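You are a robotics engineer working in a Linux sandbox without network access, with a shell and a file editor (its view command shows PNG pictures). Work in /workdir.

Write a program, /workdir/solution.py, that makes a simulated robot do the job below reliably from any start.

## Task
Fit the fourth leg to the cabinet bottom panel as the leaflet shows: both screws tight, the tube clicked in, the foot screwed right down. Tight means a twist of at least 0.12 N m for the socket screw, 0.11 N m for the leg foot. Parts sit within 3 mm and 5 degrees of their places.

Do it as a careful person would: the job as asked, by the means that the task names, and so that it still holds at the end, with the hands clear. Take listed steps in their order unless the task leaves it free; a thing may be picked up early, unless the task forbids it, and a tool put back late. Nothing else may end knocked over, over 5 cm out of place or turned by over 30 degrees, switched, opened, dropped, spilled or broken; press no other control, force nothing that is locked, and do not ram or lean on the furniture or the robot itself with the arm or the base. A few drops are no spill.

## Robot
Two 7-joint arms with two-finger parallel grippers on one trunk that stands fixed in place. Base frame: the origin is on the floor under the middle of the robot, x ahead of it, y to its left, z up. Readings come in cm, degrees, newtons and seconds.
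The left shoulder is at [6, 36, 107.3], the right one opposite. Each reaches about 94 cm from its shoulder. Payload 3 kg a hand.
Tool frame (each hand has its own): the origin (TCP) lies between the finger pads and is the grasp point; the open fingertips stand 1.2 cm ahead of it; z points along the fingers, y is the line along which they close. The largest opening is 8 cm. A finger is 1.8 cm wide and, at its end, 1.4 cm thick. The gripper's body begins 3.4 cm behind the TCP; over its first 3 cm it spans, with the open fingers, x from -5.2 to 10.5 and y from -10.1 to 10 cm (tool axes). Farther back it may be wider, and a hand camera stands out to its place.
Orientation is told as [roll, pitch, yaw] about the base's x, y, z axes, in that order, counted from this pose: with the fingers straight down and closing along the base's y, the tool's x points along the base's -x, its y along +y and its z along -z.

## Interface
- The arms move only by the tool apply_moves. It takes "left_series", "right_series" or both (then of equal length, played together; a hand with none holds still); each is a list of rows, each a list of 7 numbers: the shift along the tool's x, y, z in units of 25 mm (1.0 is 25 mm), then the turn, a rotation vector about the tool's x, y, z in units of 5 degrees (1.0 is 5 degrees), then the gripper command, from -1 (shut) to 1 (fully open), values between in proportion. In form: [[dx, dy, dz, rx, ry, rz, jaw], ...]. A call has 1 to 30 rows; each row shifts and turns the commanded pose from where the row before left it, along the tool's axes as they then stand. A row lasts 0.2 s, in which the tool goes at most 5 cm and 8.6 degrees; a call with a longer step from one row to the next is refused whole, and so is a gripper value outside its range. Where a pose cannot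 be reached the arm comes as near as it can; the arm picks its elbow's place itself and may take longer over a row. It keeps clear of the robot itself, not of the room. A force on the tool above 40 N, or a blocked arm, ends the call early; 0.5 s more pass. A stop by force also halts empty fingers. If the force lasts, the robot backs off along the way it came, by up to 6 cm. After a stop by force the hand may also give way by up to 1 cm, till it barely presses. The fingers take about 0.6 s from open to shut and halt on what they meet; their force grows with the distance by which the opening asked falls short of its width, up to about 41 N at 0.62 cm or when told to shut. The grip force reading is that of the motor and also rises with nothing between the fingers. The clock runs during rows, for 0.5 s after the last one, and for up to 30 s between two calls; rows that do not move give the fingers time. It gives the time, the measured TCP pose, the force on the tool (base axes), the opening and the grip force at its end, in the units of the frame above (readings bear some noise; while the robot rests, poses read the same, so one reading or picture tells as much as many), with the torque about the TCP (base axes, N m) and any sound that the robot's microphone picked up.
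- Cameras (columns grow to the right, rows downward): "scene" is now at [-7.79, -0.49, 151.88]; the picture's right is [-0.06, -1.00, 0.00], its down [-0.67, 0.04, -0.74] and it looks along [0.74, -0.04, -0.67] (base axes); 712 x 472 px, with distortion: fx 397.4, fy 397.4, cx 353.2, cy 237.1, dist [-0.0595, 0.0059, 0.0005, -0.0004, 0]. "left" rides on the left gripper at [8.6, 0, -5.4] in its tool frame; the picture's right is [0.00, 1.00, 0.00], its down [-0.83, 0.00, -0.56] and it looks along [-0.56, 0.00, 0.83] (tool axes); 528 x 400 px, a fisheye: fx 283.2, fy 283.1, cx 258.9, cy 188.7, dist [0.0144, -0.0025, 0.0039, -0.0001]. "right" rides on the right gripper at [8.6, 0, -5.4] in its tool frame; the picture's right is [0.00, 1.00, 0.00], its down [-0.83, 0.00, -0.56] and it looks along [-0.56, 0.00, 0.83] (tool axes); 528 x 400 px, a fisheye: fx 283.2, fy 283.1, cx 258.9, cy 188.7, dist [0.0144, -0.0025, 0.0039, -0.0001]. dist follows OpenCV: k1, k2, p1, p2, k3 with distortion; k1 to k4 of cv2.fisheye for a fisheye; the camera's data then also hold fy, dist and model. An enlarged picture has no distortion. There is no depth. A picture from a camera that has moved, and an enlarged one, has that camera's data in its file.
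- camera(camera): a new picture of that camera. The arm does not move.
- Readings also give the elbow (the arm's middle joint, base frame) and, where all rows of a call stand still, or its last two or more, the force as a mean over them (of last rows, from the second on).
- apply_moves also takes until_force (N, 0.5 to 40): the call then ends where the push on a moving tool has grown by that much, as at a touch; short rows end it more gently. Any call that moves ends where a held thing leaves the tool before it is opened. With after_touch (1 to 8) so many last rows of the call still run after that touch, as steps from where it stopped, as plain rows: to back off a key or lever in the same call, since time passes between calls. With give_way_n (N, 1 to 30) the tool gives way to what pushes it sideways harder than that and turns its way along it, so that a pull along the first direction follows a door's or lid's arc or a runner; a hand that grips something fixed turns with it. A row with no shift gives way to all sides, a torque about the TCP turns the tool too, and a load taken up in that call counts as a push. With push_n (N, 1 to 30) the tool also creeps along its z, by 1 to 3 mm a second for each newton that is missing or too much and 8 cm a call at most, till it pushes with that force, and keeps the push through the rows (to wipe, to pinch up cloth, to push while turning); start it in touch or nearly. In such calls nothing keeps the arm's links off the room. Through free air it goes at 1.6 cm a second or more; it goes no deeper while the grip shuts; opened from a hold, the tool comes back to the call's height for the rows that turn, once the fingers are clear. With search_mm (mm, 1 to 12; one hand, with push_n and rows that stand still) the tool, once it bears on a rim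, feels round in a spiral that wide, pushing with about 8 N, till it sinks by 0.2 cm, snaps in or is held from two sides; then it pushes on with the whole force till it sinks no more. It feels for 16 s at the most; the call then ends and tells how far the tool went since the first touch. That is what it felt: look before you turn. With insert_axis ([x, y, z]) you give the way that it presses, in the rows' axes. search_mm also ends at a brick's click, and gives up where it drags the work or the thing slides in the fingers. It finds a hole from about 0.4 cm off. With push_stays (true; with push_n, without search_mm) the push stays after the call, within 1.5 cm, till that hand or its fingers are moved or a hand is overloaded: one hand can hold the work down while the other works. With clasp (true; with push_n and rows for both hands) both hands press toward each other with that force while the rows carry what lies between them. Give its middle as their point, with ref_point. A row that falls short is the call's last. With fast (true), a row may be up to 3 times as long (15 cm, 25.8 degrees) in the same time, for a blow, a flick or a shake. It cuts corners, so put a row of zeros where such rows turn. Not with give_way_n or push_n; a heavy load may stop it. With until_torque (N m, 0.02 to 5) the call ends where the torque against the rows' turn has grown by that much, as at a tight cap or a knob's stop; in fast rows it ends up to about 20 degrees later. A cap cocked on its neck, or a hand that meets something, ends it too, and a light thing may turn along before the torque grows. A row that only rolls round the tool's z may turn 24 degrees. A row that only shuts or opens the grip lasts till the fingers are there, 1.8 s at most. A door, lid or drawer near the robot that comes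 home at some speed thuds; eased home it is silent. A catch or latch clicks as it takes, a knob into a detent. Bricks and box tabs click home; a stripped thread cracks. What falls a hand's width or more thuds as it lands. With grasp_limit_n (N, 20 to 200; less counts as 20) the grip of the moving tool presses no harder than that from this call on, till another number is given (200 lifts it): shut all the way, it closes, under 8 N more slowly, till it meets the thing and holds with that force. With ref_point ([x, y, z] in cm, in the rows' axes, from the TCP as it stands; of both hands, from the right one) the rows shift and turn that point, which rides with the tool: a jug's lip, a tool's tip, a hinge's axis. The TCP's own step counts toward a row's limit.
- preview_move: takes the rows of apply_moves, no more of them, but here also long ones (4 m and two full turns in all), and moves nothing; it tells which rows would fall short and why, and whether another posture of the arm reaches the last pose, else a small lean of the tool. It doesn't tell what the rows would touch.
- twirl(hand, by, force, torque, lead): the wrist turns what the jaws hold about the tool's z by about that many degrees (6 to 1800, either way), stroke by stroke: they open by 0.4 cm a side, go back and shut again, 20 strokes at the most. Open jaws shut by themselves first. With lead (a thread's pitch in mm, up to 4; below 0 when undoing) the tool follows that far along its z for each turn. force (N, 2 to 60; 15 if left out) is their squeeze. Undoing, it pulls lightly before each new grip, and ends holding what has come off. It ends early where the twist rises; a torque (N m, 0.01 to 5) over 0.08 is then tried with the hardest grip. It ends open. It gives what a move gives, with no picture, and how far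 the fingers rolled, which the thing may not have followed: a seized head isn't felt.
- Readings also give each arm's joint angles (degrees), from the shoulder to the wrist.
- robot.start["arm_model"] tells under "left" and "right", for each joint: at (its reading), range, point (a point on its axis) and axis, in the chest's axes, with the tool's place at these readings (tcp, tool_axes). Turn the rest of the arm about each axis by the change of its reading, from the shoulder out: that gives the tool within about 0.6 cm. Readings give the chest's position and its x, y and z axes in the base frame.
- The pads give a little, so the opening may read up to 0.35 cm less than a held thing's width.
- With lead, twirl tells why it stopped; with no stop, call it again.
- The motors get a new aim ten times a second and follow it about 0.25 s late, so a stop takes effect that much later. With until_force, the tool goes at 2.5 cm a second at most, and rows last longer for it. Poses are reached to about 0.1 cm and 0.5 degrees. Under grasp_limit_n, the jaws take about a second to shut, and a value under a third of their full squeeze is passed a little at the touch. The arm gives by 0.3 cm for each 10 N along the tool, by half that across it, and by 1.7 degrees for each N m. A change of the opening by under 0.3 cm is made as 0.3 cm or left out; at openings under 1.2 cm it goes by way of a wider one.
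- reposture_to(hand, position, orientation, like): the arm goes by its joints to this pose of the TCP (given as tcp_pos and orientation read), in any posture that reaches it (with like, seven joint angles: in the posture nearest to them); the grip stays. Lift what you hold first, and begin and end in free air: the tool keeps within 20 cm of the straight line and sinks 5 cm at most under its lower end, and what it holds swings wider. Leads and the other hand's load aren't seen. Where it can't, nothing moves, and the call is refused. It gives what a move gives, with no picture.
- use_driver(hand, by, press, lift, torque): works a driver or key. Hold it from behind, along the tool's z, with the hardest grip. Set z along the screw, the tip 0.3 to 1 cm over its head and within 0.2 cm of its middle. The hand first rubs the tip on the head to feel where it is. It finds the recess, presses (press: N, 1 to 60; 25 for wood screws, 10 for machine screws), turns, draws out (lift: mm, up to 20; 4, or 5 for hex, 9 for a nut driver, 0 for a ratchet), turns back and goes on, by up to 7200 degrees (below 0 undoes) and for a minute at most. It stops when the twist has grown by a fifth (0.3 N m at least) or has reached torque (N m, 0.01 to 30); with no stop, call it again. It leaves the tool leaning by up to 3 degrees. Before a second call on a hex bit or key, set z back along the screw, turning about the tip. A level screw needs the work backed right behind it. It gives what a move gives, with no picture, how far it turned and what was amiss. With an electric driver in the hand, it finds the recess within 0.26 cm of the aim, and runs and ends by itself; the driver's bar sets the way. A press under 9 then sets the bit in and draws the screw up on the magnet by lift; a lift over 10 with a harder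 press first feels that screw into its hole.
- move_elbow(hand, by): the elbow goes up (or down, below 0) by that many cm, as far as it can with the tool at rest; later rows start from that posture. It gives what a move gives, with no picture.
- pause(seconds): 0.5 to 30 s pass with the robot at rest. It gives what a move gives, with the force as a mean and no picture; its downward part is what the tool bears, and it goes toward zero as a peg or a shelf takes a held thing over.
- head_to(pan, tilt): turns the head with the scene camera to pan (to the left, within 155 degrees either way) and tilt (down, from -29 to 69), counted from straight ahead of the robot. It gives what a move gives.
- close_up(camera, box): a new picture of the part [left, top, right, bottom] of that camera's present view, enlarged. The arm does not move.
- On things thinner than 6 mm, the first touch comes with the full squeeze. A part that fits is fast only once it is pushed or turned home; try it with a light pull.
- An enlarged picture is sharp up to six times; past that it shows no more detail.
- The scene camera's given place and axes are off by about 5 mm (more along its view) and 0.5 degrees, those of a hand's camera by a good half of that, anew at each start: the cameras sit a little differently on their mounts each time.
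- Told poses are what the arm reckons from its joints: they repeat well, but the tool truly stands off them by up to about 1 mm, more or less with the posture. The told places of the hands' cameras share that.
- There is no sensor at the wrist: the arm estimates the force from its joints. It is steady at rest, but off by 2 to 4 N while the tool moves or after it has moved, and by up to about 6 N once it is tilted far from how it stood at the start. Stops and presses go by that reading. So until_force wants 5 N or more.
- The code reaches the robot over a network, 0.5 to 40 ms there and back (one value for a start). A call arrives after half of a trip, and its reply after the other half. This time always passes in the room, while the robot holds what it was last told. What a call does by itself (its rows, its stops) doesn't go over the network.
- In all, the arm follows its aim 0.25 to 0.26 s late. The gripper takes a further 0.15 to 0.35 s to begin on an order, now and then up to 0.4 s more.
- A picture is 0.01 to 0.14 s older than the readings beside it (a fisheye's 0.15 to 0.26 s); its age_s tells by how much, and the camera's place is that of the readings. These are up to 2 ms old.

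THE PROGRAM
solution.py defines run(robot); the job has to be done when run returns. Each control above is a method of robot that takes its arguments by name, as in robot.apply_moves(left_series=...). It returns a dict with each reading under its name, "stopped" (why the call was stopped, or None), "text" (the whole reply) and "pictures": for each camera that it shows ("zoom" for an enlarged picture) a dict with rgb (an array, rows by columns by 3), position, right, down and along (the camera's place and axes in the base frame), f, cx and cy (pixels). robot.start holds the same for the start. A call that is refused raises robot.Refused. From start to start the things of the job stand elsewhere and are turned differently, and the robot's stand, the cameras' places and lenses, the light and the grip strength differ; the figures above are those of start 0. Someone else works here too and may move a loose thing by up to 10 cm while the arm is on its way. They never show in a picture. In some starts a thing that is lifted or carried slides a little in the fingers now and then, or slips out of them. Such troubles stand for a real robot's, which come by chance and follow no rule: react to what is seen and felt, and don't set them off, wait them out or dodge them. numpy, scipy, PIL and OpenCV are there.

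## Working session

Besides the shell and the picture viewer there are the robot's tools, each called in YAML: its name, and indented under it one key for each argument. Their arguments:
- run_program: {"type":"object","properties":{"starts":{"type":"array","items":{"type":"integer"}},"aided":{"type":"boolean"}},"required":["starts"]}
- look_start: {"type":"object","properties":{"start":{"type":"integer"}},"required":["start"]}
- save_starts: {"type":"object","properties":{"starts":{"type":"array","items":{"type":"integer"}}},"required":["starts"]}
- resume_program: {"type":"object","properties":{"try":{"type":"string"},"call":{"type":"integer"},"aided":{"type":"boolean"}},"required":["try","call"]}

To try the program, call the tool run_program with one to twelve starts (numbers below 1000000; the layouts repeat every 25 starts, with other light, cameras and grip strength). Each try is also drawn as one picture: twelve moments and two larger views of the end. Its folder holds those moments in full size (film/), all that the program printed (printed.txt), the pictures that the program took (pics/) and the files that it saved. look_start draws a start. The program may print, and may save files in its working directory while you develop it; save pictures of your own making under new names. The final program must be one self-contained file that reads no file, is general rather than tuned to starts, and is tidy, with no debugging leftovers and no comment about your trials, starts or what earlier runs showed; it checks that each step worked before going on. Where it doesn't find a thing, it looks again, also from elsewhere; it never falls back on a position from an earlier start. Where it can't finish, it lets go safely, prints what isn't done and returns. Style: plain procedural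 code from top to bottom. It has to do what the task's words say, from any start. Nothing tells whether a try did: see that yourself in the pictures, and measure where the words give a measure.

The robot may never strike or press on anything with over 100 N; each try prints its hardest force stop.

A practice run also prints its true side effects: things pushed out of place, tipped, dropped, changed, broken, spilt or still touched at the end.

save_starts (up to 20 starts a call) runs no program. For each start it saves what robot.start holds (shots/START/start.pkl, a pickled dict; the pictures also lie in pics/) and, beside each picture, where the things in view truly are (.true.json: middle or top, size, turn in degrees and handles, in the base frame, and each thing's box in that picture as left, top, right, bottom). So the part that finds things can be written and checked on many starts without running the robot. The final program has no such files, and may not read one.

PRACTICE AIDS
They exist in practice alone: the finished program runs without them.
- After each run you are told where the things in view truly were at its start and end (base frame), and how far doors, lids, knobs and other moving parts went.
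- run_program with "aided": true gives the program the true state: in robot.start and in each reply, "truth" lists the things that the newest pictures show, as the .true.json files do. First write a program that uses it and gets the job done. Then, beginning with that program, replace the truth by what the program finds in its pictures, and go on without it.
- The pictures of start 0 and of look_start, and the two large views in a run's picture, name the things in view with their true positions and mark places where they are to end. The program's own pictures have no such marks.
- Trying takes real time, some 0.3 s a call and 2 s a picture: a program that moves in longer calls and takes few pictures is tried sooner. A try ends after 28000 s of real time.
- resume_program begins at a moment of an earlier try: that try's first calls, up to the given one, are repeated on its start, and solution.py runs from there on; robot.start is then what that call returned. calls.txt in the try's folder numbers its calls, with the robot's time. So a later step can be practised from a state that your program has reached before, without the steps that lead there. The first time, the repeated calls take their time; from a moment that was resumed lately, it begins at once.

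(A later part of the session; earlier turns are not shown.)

```bash
cd /workdir; cat src/c_motion.py src/d_looking.py
```

```text
# ---------------------------------------------------------------- moving

class Trouble(Exception):
    """A step did not go as it should."""


class BlockEmpty(Trouble):
    """No screw stands in the screw block."""


DOWN = turn(Y, 180)                           # the tool with its fingers straight down
SIDE = {'left': 1, 'right': -1}
OTHER = {'left': 'right', 'right': 'left'}
SHOULDER = {hand: np.array([6, 36 * side, 107.3]) for hand, side in SIDE.items()}
REACH = 71.0                                  # from the shoulder to the wrist, with the elbow still bent
HAND_BODY = [slab('any', 4.2, 20.4, -7, -3.4), slab('any', 6.4, 20.4, -11, -7), rod('any', 8.8, -24, -11),
             slab('any', 2.3, 3.6, -8, -4.5, x=-4.15), slab('any', 7.6, 3.2, -8.2, -4.9, x=7.4)]
READINGS = {}                                 # the robot and its latest readings
OPENING = {'left': 8.0, 'right': 8.0}         # the openings last asked for


def command(name, **arguments):
    robot = READINGS['robot']
    try:
        reply = getattr(robot, name)(**arguments)
    except robot.Refused as refusal:
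        raise Trouble(f'{name} was refused: {refusal}')
    READINGS.update(reply)
    return reply


def tool(hand):
    pose = shift(*READINGS[f'{hand}_tcp_pos'])
    pose[:3, :3] = Rotation.from_euler('xyz', READINGS[f'{hand}_orientation'], degrees=True).as_matrix()
    return pose @ DOWN


def width(hand):
    return READINGS[f'{hand}_grip_width']


def pointing(position, yaw=0.0, lean=0.0, roll=0.0):
    """A tool pose. With a lean above zero the camera's side goes down; a roll lowers one finger."""
    return shift(*position) @ turn(Z, yaw) @ turn(X, roll) @ turn(Y, -lean) @ DOWN


def fingers(opening):
    return [slab('any', length, thick, bottom, top, y=side * (opening + thick) / 2) for side in (-1, 1)
            for length, thick, bottom, top in ((1.3, 1.45, 0.8, 1.25), (1.8, 1.45, -0.7, 0.8), (2.0, 2.0, -2, -0.7),
                                               (2.2, 2.6, -3.4, -2))]


@functools.lru_cache(None)
def hand_skin(opening):
    return skin(fingers(opening) + HAND_BODY)


@functools.lru_cache(None)
def thing_skin(name):
    return skin(SHAPES[name], 1.2)


def room(points, ignore=()):
    """The least distance from the points to the things on the table."""
    least = min(3.0, BACK_EDGE - points[:, 0].max())
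    for name, pose in PLACES.items():
        if name not in ignore:
            corners = outline(SHAPES[name], pose)
            near = np.all((points > corners.min(0) - least) & (points < corners.max(0) + least), axis=1)
            if near.any():
                least = min(least, gaps(points[near], SHAPES[name], pose).min())
    return least


def clearance(hand, pose, opening, load=None, ignore=()):
    """The room that a hand and its load have at the pose. The table counts as a little farther off."""
    points = hand_skin(round(opening, 1))
    if load:
        points = np.vstack([points, apply(load[1], thing_skin(load[0]))])
    points = apply(pose, points)
    height = points[:, 2].min() - TABLE
    return min(room(points, ignore), 8 * height)


def stretch(hand, pose):
    """The distance from the shoulder to the wrist."""
    arm = pose[..., :3, 3] - 20.7 * pose[..., :3, 2] - SHOULDER[hand]
    along = np.sum(arm * pose[..., :3, 2], axis=-1)
    return np.hypot(along, np.sqrt(np.sum(arm * arm, axis=-1) - along ** 2) - 8.8)


def posture(hand, pose, wrist=-45.0):
    """The pose as position, twist and lean, and about the angle that the last joint has in it.

    Of the twists that give this pose, the one is taken that brings the last joint nearest to wrist.
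    """
    tilt = swing(-Z, pose[:3, 2])
    twist = heading(-(inv(tilt) @ pose)[:3, 0])
    azimuth = heading(apply(pose, [0, 0, -20.7]) - SHOULDER[hand])
    sideways = turn_vector(tilt) @ turn(Z, azimuth)[:3, 0]
    joint = SIDE[hand] * (twist - azimuth + 0.9 * sideways)
    turns = round((wrist - joint) / 360)
    lean = apply(turn(Z, -twist), turn_vector(tilt))
    return np.r_[pose[:3, 3], twist + 360 * turns * SIDE[hand], lean[:2]], joint + 360 * turns


def present_posture(hand):
    return posture(hand, tool(hand), READINGS[f'{hand}_joint angles'][6])[0]


def posture_pose(values):
    return shift(*values[:3]) @ turn(Z, values[3]) @ turn([*values[4:], 0]) @ DOWN


def effort(hand, pose):
    """A cost for poses near the arm's limits, infinite for those beyond them."""
    length = stretch(hand, pose)
    if length > REACH or angle_between(pose[:3, 2], -Z) > 63:
        return np.inf
    off = abs(posture(hand, pose)[1] + 45)
    return np.inf if off > 146 else max(off - 115, 0) / 15 + 0.5 * max(length - REACH + 2.5, 0) ** 2


def strain(hand, poses, opening, load=None, ignore=()):
    """A cost for poses that are hard to reach or have little room, infinite for impossible ones."""
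    cost = max(effort(hand, pose) for pose in poses)
    least = 3.0
    for pose in poses:
        if cost == np.inf or least < 0.25:
            break
        least = min(least, clearance(hand, pose, opening, load, ignore))
    return np.inf if least < 0.25 else cost + 8 * max(1.6 - least, 0) ** 2


def best_first(options, penalty):
    """Go through (cost, option) pairs in the order of cost plus penalty, which is reckoned only as needed."""
    heap = [(cost, number, False, option) for number, (cost, option) in enumerate(options) if cost < np.inf]
    heapq.heapify(heap)
    while heap:
        cost, number, rated, option = heapq.heappop(heap)
        if rated:
            yield cost, option
        elif (extra := penalty(option)) < np.inf:
            heapq.heappush(heap, (cost + extra, number, True, option))


def detour(hand, pose):
    """A small cost for the way from the hand's present pose."""
    if stretch(hand, pose) > REACH:
        return np.inf
    way = posture(hand, pose)[0] - present_posture(hand)
    return min(norm(way[:3]), 10) / 10 + norm(way[3:]) / 90


def rows_along(hand, poses):
    steps = [inv(start) @ end for start, end in zip([tool(hand)] + poses, poses)]
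    return [[*map(float, step[:3, 3] / 2.5), *map(float, turn_vector(step) / 5), OPENING[hand] / 4 - 1]
            for step in steps]


def lose(hand):
    """Note that the hand's load has fallen. Gives its name."""
    name, in_hand = HELD.pop(hand)
    if name == 'screw':
        FALLEN.append(middle(SHAPES[name], tool(hand) @ in_hand))
    return name


def follow(hand, rows, **options):
    """Play the rows. Gives the last reply; a stop that was not asked for is trouble."""
    for first in range(0, len(rows), 30):
        reply = command('apply_moves', **{f'{hand}_series': rows[first:first + 30]}, **options)
        stop = reply['stopped'] or ''
        if 'left the tool' in stop and hand in HELD:
            raise Trouble(f'the {lose(hand)} slipped out of the {hand} hand')
        if stop and not options:
            raise Trouble(stop)
        if stop:
            break
    return reply


def move(hand, goal, step=3.0, **options):
    """Go straight to the goal. Gives True if the move was ended by a touch."""
    start = tool(hand)
    way, rotation = goal[:3, 3] - start[:3, 3], turn_vector(goal @ inv(start))
    count = int(max(norm(way) / step, norm(rotation) / 8)) + 1
    poses = [shift(*way * share) @ about(start[:3, 3], turn(rotation, share)) @ start
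             for share in np.linspace(0, 1, count + 1)[1:]]
    return bool(follow(hand, rows_along(hand, poses), **options)['stopped'])


def settle(hand, goal):
    """Go to the goal, and correct what the arm's readings show to be left."""
    for _ in range(3):
        move(hand, goal)
        if distance(tool(hand), goal) < 0.1 and turn_between(tool(hand), goal) < 0.6:
            return
    if distance(tool(hand), goal) > 0.3:
        raise Trouble(f'the {hand} hand does not reach its aim')


def set_opening(hand, opening, **options):
    OPENING[hand] = opening
    return follow(hand, [[0, 0, 0, 0, 0, 0, opening / 4 - 1]], **options)


def route(hand, goal, lift):
    """Poses on a way to the goal that rises by lift over the higher end and stays within reach."""
    start, end = present_posture(hand), posture(hand, goal)[0]
    corners = [start, end]
    if lift is not None:
        top = max(start[2], end[2]) + lift
        corners[1:1] = [np.r_[corner[:2], top, corner[3:]] for corner in (start, end)]
    limit = max(REACH, stretch(hand, tool(hand)))
    poses = []
    for first, last in zip(corners, corners[1:]):
        way = last - first
        count = int(np.ceil(max(norm(way[:3]) / 4.2, norm(way[3:]) / 8)))
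        for values in np.linspace(first, last, count + 1)[1:]:
            pose = posture_pose(values)
            inward = unit((SHOULDER[hand] - values[:3]) * [1, 1, 0])
            poses.append(shift(*inward * 1.1 * max(stretch(hand, pose) - limit, 0)) @ pose)
    return poses or [goal]


def within_reach(hand, poses):
    every = len(poses) // 28 + 1
    chosen = poses[every - 1:-2:every] + poses[-2:]
    reply = command('preview_move', **{f'{hand}_series': rows_along(hand, chosen)})
    return f'{hand} hand would fall short' not in reply


def travel(hand, goal, then=()):
    """Go to the goal over or past everything, if the arm can go on from there to the further poses.

    Gives False, without having moved, if there is no such way.
    """
    opening, load = max(OPENING[hand], width(hand)), HELD.get(hand)
    other = OTHER[hand]
    blocking = [(fingers(width(other)) + HAND_BODY, tool(other))]
    if other in HELD:
        blocking.append((SHAPES[HELD[other][0]], tool(other) @ HELD[other][1]))

    def free(pose):
        points = apply(pose, hand_skin(round(opening, 1)))
        return min([clearance(hand, pose, opening, load)]
                   + [gaps(points, *thing).min() for thing in blocking if distance(pose, tool(other)) < 45])

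    def clear(pose, margin):
        aside = [least - 0.3 + 0.15 * norm((pose - end)[:2, 3]) for end, least in ends]
        return free(pose) > min(margin, *aside)

    ends = [(pose, free(pose)) for pose in (tool(hand), goal)]
    previews = 0
    for margin, lift in itertools.product((2.0, 0.7), (None, 0, 3, 6, 10, 14, 19, 25)):
        poses = route(hand, goal, lift)
        if previews < 2 and all(clear(pose, margin) for pose in poses):
            previews += 1
            if within_reach(hand, poses + list(then)):
                follow(hand, rows_along(hand, poses))
                if distance(tool(hand), goal) > 1 or turn_between(tool(hand), goal) > 3:
                    move(hand, goal)
                return True
    return False


def go(hand, goal):
    if not travel(hand, goal):
        raise Trouble(f'the {hand} hand finds no way')


def park(hand):
    """Take the hand to the side, with its elbow up, out of the other arm's way and out of the head camera's view."""
    spot = np.array([40, 55 * SIDE[hand], 104])
    if norm(tool(hand)[:3, 3] - spot) > 3:
        _, _, _, twist, *lean = present_posture(hand)
        twist = np.clip(twist * SIDE[hand], -110, 90) * SIDE[hand]
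        go(hand, posture_pose([*spot, twist, *(lean if hand in HELD else (0, 0))]))
        joints = READINGS[f'{hand}_joint angles']
        if max(abs(joints[2]), abs(joints[4])) > 50 and hand not in HELD:
            command('reposture_to', hand=hand, position=READINGS[f'{hand}_tcp_pos'], orientation=READINGS[f'{hand}_orientation'],
                    like=[30 * SIDE[hand], -15, 0, 140, 0, 25, joints[6]])


# ---------------------------------------------------------------- looking

LENSES = {}                                   # a full picture of each camera
MOUNTS = {}                                   # the told pose of each hand camera in its tool frame
FAULTS = {'scene': LEVEL, 'left': LEVEL, 'right': LEVEL}  # each camera's true pose, seen from its told one


def around(points, margin):
    """The corners of boxes about the points."""
    corners = np.array(list(itertools.product((-1, 1), repeat=3))) * margin
    return (np.atleast_2d(points)[:, None] + corners).reshape(-1, 3)


def look(camera, points):
    """An enlarged picture that shows the points, with the hand's own fingers and load marked as hidden."""
    lens = LENSES[camera]
    if camera == 'scene':
        local = apply(inv(camera_pose(lens) @ FAULTS[camera]), points)
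        flat = local[:, :2] / local[:, 2:]
    else:
        command('pause', seconds=0.5)
        local = apply(inv(tool(camera) @ MOUNTS[camera]), points)
        side = norm(local[:, :2], axis=1, keepdims=True) + 1e-6
        flat = local[:, :2] / side * np.arctan2(side, local[:, 2:])
    pixels = flat * lens['f'] + [lens['cx'], lens['cy']]
    size = np.array(lens['rgb'].shape[1::-1])
    low = np.clip(pixels.min(0), 0, size - 60)
    high = np.clip(pixels.max(0), low + 60, size)
    view = make_view(command('close_up', camera=camera, box=[int(edge) for edge in (*low, *high)])['pictures']['zoom'])
    if camera != 'scene':
        view['pose'][:3, 3] = (tool(camera) @ MOUNTS[camera])[:3, 3]
    view['pose'] = view['pose'] @ FAULTS[camera]
    if camera != 'scene':
        margin = int(0.12 * pixels_per_cm(view, tool(camera)[:3, 3]))
        view['fingers'] = view['hidden'] = silhouette(view, fingers(width(camera)), tool(camera) @ shift(z=-0.3), margin)
        if camera in HELD:
            name, in_hand = HELD[camera]
            view['hidden'] = view['fingers'] | silhouette(view, SHAPES[name], tool(camera) @ in_hand, margin)
    return view


def loose(names):
    """Those of the things that should be lying somewhere on the table."""
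    return [name for name in names if name not in DONE and all(name != load[0] for load in HELD.values())]


def survey():
    """Find everything with the head camera. What still is where it was known to be keeps its pose."""
    for hand in SIDE:
        park(hand)
    left, right = EDGES.get('left', 66), EDGES.get('right', -60)
    corners = [(53, min(left, 75), TABLE), (53, max(right, -65), TABLE), (95, 0, TABLE + 24)]
    view = look('scene', np.array(corners))
    evidence = table_evidence(view)
    for name in [name for name in THINGS if name in PLACES]:
        pose, share = refine_standing(view, evidence, name, PLACES[name])
        if share > 0.45 and np.abs(outline(SHAPES[name], pose) - outline(SHAPES[name], PLACES[name])).max() < 2:
            explain(view, evidence, name, pose)
        else:
            del PLACES[name]
    for names in SEARCH_ORDER:
        for name, pose in seek(view, evidence, [name for name in loose(names) if name not in PLACES]).items():
            PLACES[name] = pose
            explain(view, evidence, name, pose)


def notice(view, sought=None):
    """Correct the poses of the things that a hand camera's picture shows. Gives the names of those seen."""
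    evidence = table_evidence(view)
    seen = []
    for name in [name for name in THINGS if name in PLACES]:
        known = PLACES[name]
        points = apply(known, np.vstack([part['inner'] for part in SHAPES[name] if part['colour'] != 'any']))
        shown = in_picture(view, points).mean()
        judged = shown > 0.45 and (name == sought or name not in ('panel', 'driver'))
        if judged:
            fits = [refine_standing(view, evidence, name, known)]
            if len(STANCES[name]) > 1 and shown > 0.9:
                other = search(view, evidence, name, possible_rests(name, middle(SHAPES[name], known), 6))
                if other[1] > 0.4:
                    fits.append(other)
            scores = [agreement(view, evidence, SHAPES[name], pose)[0] for pose, _ in fits]
            pose, share = fits[-1] if scores[-1] > 1.03 * scores[0] else fits[0]
            if share > (0.45 if name == 'tube' else 0.6):
                PLACES[name] = pose @ turn(Y, 180) if name == 'tube' and pose[:3, 2] @ known[:3, 2] < 0 else pose
                seen.append(name)
        if shown > 0 and (name in seen or not judged):
            explain(view, evidence, name, PLACES[name])
    return seen, evidence


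def sight(hand, name):
    """Look at the thing from where the hand is. It is trouble if it is gone or has been moved."""
    before = middle(SHAPES[name], PLACES[name])
    view = look(hand, around(outline(SHAPES[name], PLACES[name]), [5, 5, 0]))
    seen, evidence = notice(view, name)
    if name not in seen:
        del PLACES[name]
        raise Trouble(f'the {name} is not where it was')
    if norm(middle(SHAPES[name], PLACES[name]) - before) > 4.5:
        raise Trouble(f'the {name} has been moved')
    return view, evidence


def view_poses(point, spot, yaws=range(0, 360, 15), leans=(0, -15, 15, -30, 30)):
    """Tool poses, with costs, that have the point at the given spot of the tool frame."""
    return [(abs(lean) / 8, pointing(point, yaw, lean) @ shift(*-np.array(spot, float))) for yaw in yaws for lean in leans]


def go_to_any(hand, options, ignore=()):
    """Go to the best of the poses. Gives that pose."""
    opening, load = max(OPENING[hand], width(hand)), HELD.get(hand)
    options = [(cost + detour(hand, pose), pose) for cost, pose in options]
    ranked = best_first(options, lambda pose: strain(hand, [pose], opening, load, ignore))
    for _, pose in itertools.islice(ranked, 8):
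        if travel(hand, pose):
            return pose
    raise Trouble(f'the {hand} hand finds no place to go to')


def ensure_known(name):
    """Find a thing whose place is not known: with the head camera, then from above with the hands' cameras."""
    if name not in PLACES:
        survey()
    for hand, y in (('right', -8), ('right', -32), ('left', 14), ('left', 42)):
        if name not in PLACES and hand not in HELD:
            park(OTHER[hand])
            spot = np.array([78, y, TABLE])
            go_to_any(hand, view_poses(spot, (-6, 0, 28), yaws=(0,), leans=(0, 15)))
            view = look(hand, around(spot, [22, 20, 0]))
            PLACES.update(seek(view, notice(view)[1], [name]))
    if name not in PLACES:
        raise Trouble(f'the {name} is not to be found')


def sight_holes():
    """Measure the seat's holes from where the left hand is. Gives the picture and the holes' pixels."""
    view = look('left', around(seat()[:3, 3], [6.5, 6.5, 0]))
    found = find_holes(view, seat())
    if not found:
        del PLACES['panel']
        raise Trouble('the holes for the socket are not where they were')
    PLACES['panel'] = found[0] @ inv(SEAT)
    return view, found[1]


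def align_head_camera():
    """Measure the seat, and shift all that the head camera has found by the error that it made there."""
    park('right')
    rough = seat()[:3, 3]
    go_to_any('left', view_poses(rough, (0, 0, 19)))
    sight_holes()
    error = shift(*seat()[:3, 3] - rough)
    PLACES.update({name: error @ pose for name, pose in PLACES.items() if name != 'panel'})
    EDGES.update(near=EDGES['near'] + error[0, 3], left=EDGES['left'] + error[1, 3], right=EDGES['right'] + error[1, 3])
    FAULTS['scene'] = inv(camera_pose(LENSES['scene'])) @ error @ camera_pose(LENSES['scene']) @ FAULTS['scene']


def calibrate_hand_camera():
    """Find how the left camera truly sits, from four views of the seat's holes."""
    park('right')
    point = seat()[:3, 3]

    def stations(yaw):
        return [pointing(point, yaw + half_turn) @ shift(*-np.array(spot))
                for half_turn, spot in ((0, (2, 4, 17)), (0, (0, 0, 5)), (-180, (0, 0, 5)), (-180, (2, 4, 17)))]

    options = [(0, stations(yaw)) for yaw in range(0, 360, 10)]
    options = [(detour('left', poses[0]), poses) for _, poses in options]
    _, poses = next(best_first(options, lambda poses: strain('left', poses, 8)), (0, []))
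    shots = []
    for pose in poses:
        go('left', pose)
        shots.append(sight_holes())
    if not shots:
        raise Trouble('the seat cannot be seen from all sides')

    def residuals(values):
        fault = shift(*values[:3]) @ turn(values[3:6])
        holes = apply(shift(*values[6:9]) @ seat() @ turn(Z, values[9]), PEG_HOLES + SCREW_HOLES)
        misses = [back_project(dict(view, pose=view['pose'] @ fault), pixels, holes[0, 2]) - holes for view, pixels in shots]
        return np.r_[np.ravel(misses) / 0.015, values[:3] / 0.3, values[3:6] / 0.4, values[8] / 0.04]

    fit = least_squares(residuals, np.zeros(10))
    if np.abs(fit.fun[:-7]).max() * 0.015 > 0.15:
        raise Trouble('the panel moved while it was measured')
    FAULTS['left'] = FAULTS['left'] @ shift(*fit.x[:3]) @ turn(fit.x[3:6])
    PLACES['panel'] = shift(*fit.x[6:9]) @ seat() @ turn(Z, fit.x[9]) @ inv(SEAT)


def sight_seat(yaws=range(0, 360, 15)):
    """Look past the left hand's load at the seat, and measure the holes or the socket there."""
    load = HELD.get('left')
    depth = max(11, outline(SHAPES[load[0]], load[1])[:, 2].max() + (TUBE_TOP + 3 if 'tube' in DONE else 6)) if load else 11
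    go_to_any('left', view_poses(seat()[:3, 3], (5, 0, depth), yaws, (0, 15)))
    if 'socket' not in DONE:
        return sight_holes()[0]
    view = look('left', around(outline(SHAPES['socket'], seat()), [1.2, 1.2, 0]))
    pose, share = fit_socket(view, seat())
    if share < 0.5:
        del PLACES['panel']
        raise Trouble('the socket is not where it was')
    PLACES['panel'] = pose @ inv(SEAT)
    return view


def fit_socket(view, expected):
    if 'tube' in DONE:
        view = dict(view, hidden=view['hidden'] | silhouette(view, leg()[2:3], expected, 12))
    return fit_outline(view, SHAPES['socket'], slid(expected), (0.5, 0.5, 5), (1.2, 0.5, 0.2, 0.1))


def show_load(margin):
    """Hold the left hand's load over the white panel. Gives a picture of its end."""
    name, in_hand = HELD['left']
    points = outline(SHAPES[name], in_hand)
    tip = np.array([0, 0, points[:, 2].max()])
    sight_line = tip - MOUNTS['left'][:3, 3]
    options = [(cost + height / 6 + norm(spot) / 8, pose)
               for spot in ((0, 0), (2, -4), (-2, -4), (3, 0), (-3, 0), (2, 4), (-2, 4)) for height in (2, 5, 9)
               for cost, pose in view_poses(apply(PLACES['panel'], (*spot, PANEL_TOP)),
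                                            tip + sight_line * height / sight_line[2], range(0, 360, 30), (0, 15))]
    go_to_any('left', options)
    view = look('left', around(apply(tool('left'), points[points[:, 2] > tip[2] - 4.5]), margin))
    view['hidden'] = view['fingers'] | silhouette(view, SHAPES['panel'][2:], PLACES['panel'], 8)
    return view


def measure_load():
    """See how the left hand's load sits in the fingers."""
    name, in_hand = HELD['left']
    view = show_load(2.0 if name == 'driver' else 0.9)
    here = tool('left')

    def posed(values):
        return here @ shift(*values[:3]) @ about(0.6 * Z, turn([*values[3:5], 0])) @ in_hand @ turn(Z, values[5])

    if name == 'driver':
        tip, contrast = find_tip(view, here @ in_hand)
        pivot = apply(here, -6 * Z)
        pose = about(pivot, swing(apply(here, in_hand[:3, 3]) - pivot, tip - pivot)) @ here @ in_hand
        shown = contrast > 0.025
    else:
        spreads = (0.05, 0.06, 0.1, 15, 5, 5) if name == 'screw' else (0.12, 0.06, 0.2, 1, 3, 5)
        pose, share = fit_outline(view, SHAPES[name], posed, spreads, (0.8, 0.4, 0.2, 0.1))
        shown = share > 0.35
        if name == 'screw':
            # Its hole sets a slightly leaning screw straight, so the hand need not make up for all of the lean.
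            lean = turn_vector(swing(pose[:3, 2], (here @ in_hand)[:3, 2]))
            pose = about(pose[:3, 3], turn(unit(lean), min(norm(lean) / 2, 2.5))) @ pose
    if not shown:
        raise Trouble(f'the {name} does not show in the fingers as it should')
    HELD['left'] = name, inv(here) @ pose


def sight_tool_block():
    """Look down on the tool block with the right camera. The driver stands in its middle."""
    park('left')
    go_to_any('right', view_poses(apply(PLACES['tool block'], 7 * Z), (-14, 0, 22), (0, 15, -15), (0, 15)))
    sight('right', 'tool block')
    block = PLACES['tool block']
    PLACES['driver'] = shift(*block[:3, 3]) @ turn(Z, wrap(heading(block[:3, 0]), 90)) @ STANCES['driver'][0]


def check_driver(hand, name):
    """Seen from the side, the driver's distance is unsure, so this only checks that it is still there."""
    known = PLACES[name]
    sight(hand, name)
    if distance(PLACES[name], known) > 2:
        raise Trouble('the driver has been moved')
    PLACES[name] = known


def screws_in_block(view, evidence):
    """The poses of the screws that stand in their block. They may lean in their holes."""
    block = PLACES['screw block']
    evidence = {'steel': np.where(silhouette(view, SHAPES['screw block'][1:], block), evidence['steel'], -0.3)}
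    shown = [rod('steel', 0.57, 0.8, 1.6)] + SHAPES['screw'][2:]
    fits = [refine(view, evidence, shown, lambda values: shift(*values[:2]) @ block @ shift(*stand)
                   @ about(0.3 * Z, turn([*values[2:], 0])), (0.06, 0.06, 12, 12), stiffness=0.01) for stand in SCREW_STANDS]
    return [pose for pose, share in fits if share > 0.3]


def sight_screw(hand, name):
    """Look at the screw block, and measure the screw that is nearest to the one aimed at.

    A leaning screw is noted as upright over its tip, with y along its lean: fingers that close that way set it straight.
    """
    screws = screws_in_block(*sight(hand, 'screw block'))
    if not screws:
        raise BlockEmpty('there is no screw in the block')
    pose = min(screws, key=lambda pose: distance(pose, PLACES[name]))
    height, across = (0.2, pose[:3, 2]) if angle_between(pose[:3, 2], Z) > 6.5 else (1.8, tool(hand)[:3, 1])
    PLACES[name] = shift(*apply(pose, height * Z) - height * Z) @ turn(Z, heading(across) - 90)


def sight_fallen_screw(hand, name):
    """Correct the lying screw's pose. Gives False if it does not show from where the hand is."""
    point = middle(SHAPES[name], PLACES[name])
    pose, likeness = spot_screw(look(hand, around(point, [3.5, 3.5, 0])), point)
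    if likeness > 0.22:
        PLACES[name] = pose
    return likeness > 0.22


def find_fallen_screw():
    """Look down from all sides where a screw has left the hand or may have been knocked over, then farther off."""
    park('right')
    points = FALLEN[:-4:-1] + [PLACES['screw block'][:3, 3]]
    stations = [(point, yaw) for yaw in (-120, 60, -30, 150) for point in points]
    stations += [(points[0] + (x, y, 0), -90) for x, y in ((0, 22), (0, -22), (-16, 10), (-16, -10), (12, 10), (12, -10))]
    for point, yaw in stations:
        PLACES.pop('screw', None)
        point = np.array([*point[:2], TABLE])
        with contextlib.suppress(Trouble):
            go_to_any('left', view_poses(point, (0, 0, 20), range(yaw - 45, yaw + 46, 15), (0, 15, -15)))
            pose, likeness = spot_screw(look('left', around(point, [15, 15, 0])), point)
            if likeness > 0.2:
                point = middle(SHAPES['screw'], pose)
                options = [(cost + depth / 3 - 6 * min(room(np.linspace(point, (aim @ MOUNTS['left'])[:3, 3], 15)[2:]), 1.2), aim)
                           for depth in (9, 14) for cost, aim in view_poses(point, (3, 0, depth))]
                go_to_any('left', options)
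                PLACES['screw'] = pose
                if sight_fallen_screw('left', 'screw'):
                    FALLEN.append(point)
                    return
    raise Trouble('a screw is not to be found')


def sight_stand(stand):
    """Look past the left hand's load at a hole of the screw block. Gives the pose of a screw that stands in it."""
    mouth = apply(PLACES['screw block'], (*stand[:2], 3))
    go_to_any('left', view_poses(mouth, (6, 0, 9), leans=(0, 15)))
    spots = [centre for centre, _ in round_spots(look('left', around(mouth, [2, 2, 0])), mouth) if norm(centre - mouth) < 1.5]
    if not spots:
        raise Trouble('the screw block is not where it was')
    return shift(*spots[0][:2], TABLE + stand[2])


def end_views(hand):
    """Tool poses, with costs, from which the camera has a free view of an end of the tube."""
    ends = [end for end in (PLACES['tube'], PLACES['tube'] @ turn(Y, 180)) if end[2, 2] > -0.5]
    for end, azimuth, elevation, yaw in itertools.product(ends, (0, -25, 25), (40, 55, 68), range(0, 360, 30)):
        point = apply(end, [0, 0, TUBE_LENGTH / 2])
        bearing = heading(end[:3, 2] if end[2, 2] < 0.5 else SHOULDER[hand] - point) + azimuth
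        way = (turn(Z, bearing) @ turn(Y, -elevation))[:3, 0]
        upright = pointing(point, yaw)
        aim = swing((upright @ MOUNTS[hand] @ turn(X, 10))[:3, 2], -way) @ upright
        aim[:3, 3] += point + 15 * way - (aim @ MOUNTS[hand])[:3, 3]
        if room(point + np.outer(range(2, 15), way), ['tube']) > 1.8:
            yield abs(azimuth) / 20 + elevation / 8 + angle_between(aim[:3, 2], -Z) / 20, aim


def face_tube():
    """Look at one end of the tube, and turn its known pose so that z points to the countersunk end."""
    for _ in range(3):
        axis = PLACES['tube'][:3, 2]
        hand = 'right' if PLACES['tube'][1, 3] < 10 else 'left'
        park(OTHER[hand])
        go_to_any(hand, list(end_views(hand)))
        sight(hand, 'tube')
        if abs(PLACES['tube'][:3, 2] @ axis) > 0.9:
            break
    else:
        raise Trouble('the tube does not lie as it seemed')
    eye = (tool(hand) @ MOUNTS[hand])[:3, 3]
    pose = max((PLACES['tube'], PLACES['tube'] @ turn(Y, 180)), key=lambda pose: pose[:3, 2] @ (eye - pose[:3, 3]))
    end = pose @ shift(z=TUBE_LENGTH / 2)
    view = look(hand, around(end[:3, 3], 1.9))
    countersunk = fit_tube_end(view, end, COUNTERSUNK_END) > fit_tube_end(view, end, CHAMFERED_END) - 0.06
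    PLACES['tube'] = pose if countersunk else pose @ turn(Y, 180)
```

```bash
cd /workdir; cat src/e_handling.py
```

```text
# ---------------------------------------------------------------- handling

ALL_ROUND = range(0, 360, 15)
LEANS = (0, 15, -15, 30, -30, 45, -45)
# Heights and rolls of the tool with which a block can be lifted, and those with which it can only be slid.
FIRM, SHALLOW = [(2.3, 0), (2.3, 7), (2.7, 0), (2.7, 7)], [(3.2, 0), (3.2, 7), (2.3, 14), (2.7, 14), (3.0, 10)]
# For each thing: the opening to come with, and the widths that the fingers may then find.
GRIPS = {'panel': (7.4, 5.05), 'driver': (8.0, 4.2), 'screw block': (6.2, 4.95), 'parts block': (7.4, 5.95),
         'screwdriver': (5.6, 3.0), 'socket': (6.8, 4.1), 'screw': (3.1, 0.95, 0.65, 2.05), 'tube': (5.2, 3.3),
         'foot': (7.4, 5.05)}
# Each thing that fits the left hand from above is gripped at this height in its own frame.
GRIP_HEIGHT = {'socket': 2.0, 'screw': SCREW_LENGTH + 0.4, 'tube': TUBE_LENGTH / 2 - 1.7, 'foot': FOOT_HEIGHT - 0.2}


def grasps(hands, position, leans=(0,), yaws=ALL_ROUND, rolls=(0,), back=0.0):
    """Ways to grip a thing, as cost, hand and tool pose in the thing's frame. The first lean is the best."""
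    return [(abs(abs(lean) - abs(leans[0])) / 8 + abs(roll) / 2, hand, pointing(position, yaw, lean, roll) @ shift(z=-back))
            for hand in hands for yaw in yaws for lean in leans for roll in rolls]


def from_above(name, leans=(0,)):
    return grasps(['left'], (0, 0, GRIP_HEIGHT[name]), leans)


def side_grasps(hands, z, leans):
    """Ways to grip a rod across its axis, at that height in its own frame."""
    leans = [side * lean for lean in leans for side in (-1, 1)]
    return [(cost + 3 * back, hand, grasp) for back in (0.2, 0.5, 0.8)
            for cost, hand, grasp in grasps(hands, (0, 0, z), leans, np.arange(0, 360, 7.5), back=back)]


def block_grasps(ways, farthest=3.6):
    """Ways to grip a block across its width, for each height and roll of the tool."""
    return [(cost + abs(x) / 2 + 3 * (z - 2.3), hand, grasp) for x in {0, -3.6, 3.6, -farthest, farthest} for z, roll in ways
            for cost, hand, grasp in grasps(SIDE, (x, 0, z), LEANS, (0, 180), {roll, -roll})]


def pinches(hands, spots, yaws, leans):
    """Ways to pinch a lying screw with the very fingertips. The spots have a cost and a place over the ground."""
    return [(cost + abs(wrap(yaw, 90)) / 10, hand,
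             inv(STANCES['screw'][0]) @ pointing((x, y, 0.55), yaw, lean) @ shift(-lean / 110, 0, -0.88))
            for hand in hands for cost, x, y in spots for yaw in yaws for lean in leans]


def carrying_grasps(name):
    """Ways to grip a thing in order to stand it somewhere else."""
    if name == 'screw':
        leans = (0, 12, 25, -20, -40)
        across = pinches(SIDE, [(0, 0.58, 0), (1, -0.3, 0), (2, 1.2, 0), (3, -1, 0)],
                         [yaw for yaw in ALL_ROUND if abs(wrap(yaw, 180)) <= 30], leans)
        by_the_ends = pinches(SIDE, [(4, -0.14, 0), (8, -0.14, 0.55), (8, -0.14, -0.55)], (75, 90, 105, -75, -90, -105), leans)
        return across + by_the_ends
    if name.endswith('block'):
        return block_grasps(FIRM)
    if name == 'tube' and abs(PLACES[name][2, 2]) < 0.5:
        return [option for z in (0, -2.3, 2.3) for option in side_grasps(SIDE, z, (90, 75, 105, 60, 120, 45, 135))]
    if name == 'screwdriver':
        return side_grasps(SIDE, 0, (90, 75, 105, 60, 120))
    return grasps(SIDE, (0, 0, GRIP_HEIGHT[name]), LEANS + ((60, -60) if name == 'foot' else ()))


def holds(hand, name):
    return hand in HELD and HELD[hand][0] == name


def holder(name):
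    return next((hand for hand in SIDE if holds(hand, name)), None)


def width_fits(hand, name):
    return any(abs(width(hand) - size) < 0.45 for size in GRIPS[name][1:])


def standoff(name):
    """How far before a grasp the hand stops to look."""
    return 6.0 if name == 'driver' else 10.0


def parting_opening(name):
    return min(GRIPS[name][0], 2 * GRIPS[name][1])


def grip_strain(hand, name, pose, opening, way):
    """The strain of coming to grip the thing, or of leaving it, with the tool at the pose."""
    # At a screw, the fingertips are meant to come close to the ground.
    poses = [shift(z=0.6 * (name == 'screw')) @ pose @ shift(z=-back) for back in (0, 3, way)]
    return 6 * abs(pose[2, 1]) + strain(hand, poses, opening, ignore=[name])


def ranked_goals(hand, name, grasp, goals):
    """The goals, which are (cost, pose of the thing), as far as the hand can take the thing there."""
    reached = stretch(hand, np.array([goal for _, goal in goals]).reshape(-1, 4, 4) @ grasp) <= REACH
    return best_first(itertools.compress(goals, reached),
                      lambda goal: grip_strain(hand, name, goal @ grasp, parting_opening(name), 0.6 * standoff(name)))


def ranked_grasps(name, pose, options, goals=None):
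    """The grasps that are possible with the thing at the pose and, if there are goals, at one of these."""
    def penalty(option):
        hand, grasp = option
        cost = grip_strain(hand, name, pose @ grasp, GRIPS[name][0], standoff(name))
        if goals is not None and cost < np.inf:
            cost += next(ranked_goals(hand, name, grasp, goals), [np.inf])[0]
        return cost

    options = [option for option in options if option[1] not in HELD and (pose @ option[2])[2, 2] < -0.45]
    return best_first([(cost + detour(hand, pose @ grasp @ shift(z=-standoff(name))), (hand, grasp))
                       for cost, hand, grasp in options], penalty)


def grip(hand, name, pose, back):
    """Feel the way to the pose and shut the fingers there. If the thing is not there, go back again."""
    settle(hand, pose @ shift(z=-back))
    if not move(hand, pose @ shift(z=-0.5 * (name == 'screw')), step=0.5, until_force=10) and name == 'screw':
        move(hand, pose, step=0.07, until_force=5)
    if distance(tool(hand), pose) < 0.5:
        set_opening(hand, 0, grasp_limit_n=20 if name == 'screw' else 200)
        if width_fits(hand, name):
            return
        set_opening(hand, GRIPS[name][0])
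    move(hand, pose @ shift(z=-back - 2))
    raise Trouble(f'the {hand} hand did not get hold of the {name}')


def take(name, options, goals=None, find=sight, rise=4.0):
    """Look at the thing from close by, grip it and lift it. Gives the hand, or None if no grasp is possible."""
    looked_from = None
    for _ in range(5):
        for _, (hand, grasp) in itertools.islice(ranked_grasps(name, PLACES[name], options, goals), 6):
            pose = PLACES[name] @ grasp
            before = pose @ shift(z=-standoff(name))
            near = looked_from == hand and distance(tool(hand), before) < 4 and turn_between(tool(hand), before) < 35
            park(OTHER[hand])
            OPENING[hand] = GRIPS[name][0]
            if travel(hand, before, then=[pose]):
                break
        else:
            return None
        if near:
            known = PLACES.pop(name)
            grip(hand, name, pose, 3)
            HELD[hand] = name, inv(grasp)
            if name not in GRIP_HEIGHT:
                HOMES.setdefault(name, known)
            if rise:
                move(hand, shift(z=rise) @ tool(hand), step=1.5)
            return hand
        find(hand, name)
        looked_from = hand
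    raise Trouble(f'the {name} does not keep its place')


def release(hand, back=6.0):
    name, _ = HELD.pop(hand)
    set_opening(hand, min(max(parting_opening(name), width(hand) + 0.8), 8))
    move(hand, tool(hand) @ shift(z=-back), step=2)


def go_over(hand, goals, height):
    """Carry the load to that height over the best of the goals. Gives the goal, and the tool's pose for it."""
    name, in_hand = HELD[hand]
    park(OTHER[hand])
    goals = [(cost + detour(hand, goal @ inv(in_hand)), goal) for cost, goal in goals]
    for _, goal in itertools.islice(ranked_goals(hand, name, inv(in_hand), goals), 6):
        pose = goal @ inv(in_hand)
        if travel(hand, shift(z=height) @ pose, then=[pose]):
            return goal, pose
    raise Trouble(f'the {hand} hand cannot take the {name} to its place')


def set_down(hand, goals):
    name, _ = HELD[hand]
    goal, pose = go_over(hand, goals, 2.0)
    move(hand, shift(z=-1.0) @ pose, step=0.4, until_force=6)
    if tool(hand)[2, 3] > pose[2, 3] + 1.0:
        move(hand, shift(z=4) @ pose)
        raise Trouble(f'something is in the way of the {name}')
    release(hand)
    PLACES[name] = goal


def free_spots(name, turns, extra_cost, stance=None):
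    """Poses on the table, with costs, where the thing has room: its present stance or another, shifted and turned."""
    if stance is None:
        stance = shift(*-PLACES[name][:2, 3], -TABLE) @ PLACES[name]
    goals = []
    for spot in grid((EDGES['near'] + 2.6, 84), (EDGES['right'] + 3, EDGES['left'] - 3), 2.0):
        for angle in turns:
            goal = shift(*spot, TABLE) @ turn(Z, angle) @ stance
            points = apply(goal, thing_skin(name))
            if on_table(points, 1.0).all() and (extra := extra_cost(goal)) < np.inf:
                space = room(points, [name])
                if space > 0.8:
                    goals.append((extra + abs(angle) / 60 + 3 * max(2.5 - space, 0), goal))
    return goals


def spots_for_left(name, grip_points):
    """Free spots where the left hand can come down on all these points of the upright thing."""
    here = PLACES.get(name, LEVEL)
    stance = STANCES[name][-1 if name == 'tube' else 0]
    tilt = here[:3, 2] * [1, 1, 0]
    upright = swing(here[:3, 2], Z) @ here if norm(tilt) > 0.5 else here
    stance = turn(Z, heading(upright[:3, 0])) @ stance

    def extra_cost(goal):
        if goal[1, 3] > max(here[1, 3], 0) + 24:
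            return np.inf
        reached = max(stretch('left', pointing(point)) for point in apply(goal, grip_points)) < REACH - 1.7
        return distance(goal, here) / 20 if reached else np.inf

    def hand_room(point):
        poses = [(0, pointing(point, yaw)) for yaw in range(-180, 60, 45)]
        return next(best_first(poses, lambda pose: strain('left', [pose], GRIPS[name][0], ignore=[name])), [np.inf])[0]

    spots = free_spots(name, (0, -40, 40, -80, 80), extra_cost, stance)
    return [(cost + max(map(hand_room, apply(goal, grip_points))), goal) for cost, goal in spots]


def lift(name, goals):
    """Pick the thing up, with whichever hand can take it to one of the goals. Gives that hand, or None."""
    find = sight_fallen_screw if name == 'screw' else sight
    return holder(name) or take(name, carrying_grasps(name), goals, find)


def clear_away(name):
    """Stand a thing on the right, where it has room all round."""
    def extra_cost(goal):
        if stretch('right', pointing(goal[:3, 3])) > REACH - 5 or middle(SHAPES[name], goal)[1] > -20:
            return np.inf
        near = room(apply(goal, around(middle(SHAPES[name]), np.ptp(outline(SHAPES[name]), axis=0) / 2 + 2)), [name])
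        return 3 * (3 - near) + (-goal[0, 2] if name == 'tube' else distance(goal, PLACES[name]) / 20)

    goals = free_spots(name, range(-180, 180, 45) if name == 'tube' else (0, -45, 45), extra_cost)
    hand = lift(name, goals)
    if hand:
        set_down(hand, goals)
    return bool(hand)


def spots_near(name, pose):
    """Poses, with costs, that are the given one or nearly, and in which the thing has room."""
    spots = [(2 * norm(way) + abs(angle) / 5, shift(*way) @ about(middle(SHAPES[name], pose), turn(Z, angle)) @ pose)
             for way in grid((-3, 3.1), (-3, 3.1), 1.0) if norm(way) < 3.2 for angle in (0, -14, 14)]
    return [(cost, spot) for cost, spot in spots
            if on_table(points := apply(spot, thing_skin(name)), 0).all() and room(points, [name]) > 0.4]


def drag(name, options, goal, find=sight):
    """Slide the thing to the goal without lifting it. Gives False if no grasp is possible."""
    hand = take(name, options, [(0, goal)], find, rise=0)
    if hand:
        try:
            move(hand, goal @ inv(HELD[hand][1]), step=0.8)
        finally:
            if hand in HELD:
                dragged = tool(hand) @ HELD[hand][1]
                PLACES[name] = shift(*dragged[:2, 3], TABLE) @ turn(Z, heading(dragged[:3, 0]))
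                release(hand)
    return bool(hand)


def ease_out(name, goals):
    """Slide a block a little, to where there is room for a firm grip."""
    def penalty(spot):
        return next(ranked_grasps(name, spot, carrying_grasps(name), goals), [np.inf])[0]

    spots = [(cost / 4, spot) for cost, spot in spots_near(name, PLACES[name]) if distance(spot, PLACES[name]) > 2.5]
    return any(drag(name, block_grasps(FIRM + SHALLOW, 4.5), spot) for _, spot in itertools.islice(best_first(spots, penalty), 4))


def carry(name, spots):
    """Stand the thing at the best of the goals that spots() gives. What hems it in is cleared away first."""
    goals = spots()
    hand = lift(name, goals)
    if not hand and name.endswith('block') and ease_out(name, goals):
        hand = lift(name, goals)
    for other in ('foot', 'tube', 'parts block'):
        if not hand and other != name and other in PLACES and other not in HOMES and 'socket' in DONE:
            hemmed = gaps(apply(PLACES[name], thing_skin(name)), SHAPES[other], PLACES[other]).min() < 4
            if (hemmed or other == 'parts block' and name != 'screw') and clear_away(other):
                goals = spots()
                hand = lift(name, goals)
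    if not hand:
        raise Trouble(f'no hand can move the {name}')
    set_down(hand, goals)


def fetch(name, options, goals=None):
    """Get the thing into the left hand. If that hand cannot take it where it is, it is brought nearer first."""
    if not holds('right', name):
        ensure_known(name)
        if take(name, options, goals):
            return
    carry(name, lambda: spots_for_left(name, [(0, 0, GRIP_HEIGHT[name])]))
    if not take(name, options, goals):
        raise Trouble(f'the left hand cannot take the {name}')


def hand_over(giver, giving, taking, opening):
    """Pass the load to the other hand in the air, with the two tools at these poses."""
    taker, (name, in_hand) = OTHER[giver], HELD[giver]
    if taker in HELD:
        raise Trouble(f'the {taker} hand is not free to take the {name}')
    if distance(tool(giver), giving) > 1:
        park(taker)
        go(giver, giving)
    settle(giver, giving)
    OPENING[taker] = opening
    go(taker, taking @ shift(z=-7))
    grip(taker, name, taking, 4.5)
    HELD[taker] = name, inv(taking) @ giving @ in_hand
    release(giver, 7)
    park(giver)


def feel_for_hole(hand, force, radius_mm):
    """Press straight down and feel round in a spiral till the load sinks in."""
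    pose = tool(hand)
    follow(hand, rows_along(hand, [pose] * 2), push_n=force, search_mm=radius_mm, insert_axis=list(-pose[2, :3]))


def lower_into(goals, height, force, slack, feel=False):
    """Lower the left hand's load from that height onto its goal, till it bears within slack of it.

    Where it lands on a rim, it is tried a little to the side, first in the way that the camera judges worst.
    """
    goal, pose = go_over('left', goals, height + 1.5)
    for x, y in ((0, 0), (1, 0), (-1, 0), (0, 1), (0, -1), (2, 0), (-2, 0)):
        aim = shift(*(0.09 * (x * pose[:3, 0] + y * pose[:3, 1]))[:2]) @ pose
        settle('left', shift(z=height) @ aim)
        move('left', shift(z=-0.5) @ aim, step=0.15, until_force=force)
        if feel and tool('left')[2, 3] > pose[2, 3] + slack:
            feel_for_hole('left', force, 3)
        if tool('left')[2, 3] < pose[2, 3] + slack:
            return goal
        move('left', shift(z=pose[2, 3] + height - tool('left')[2, 3]) @ tool('left'))
    raise Trouble(f'the {HELD["left"][0]} does not go in')


def any_turn(pose):
    return [(0, pose @ turn(Z, yaw)) for yaw in range(0, 360, 10)]
```

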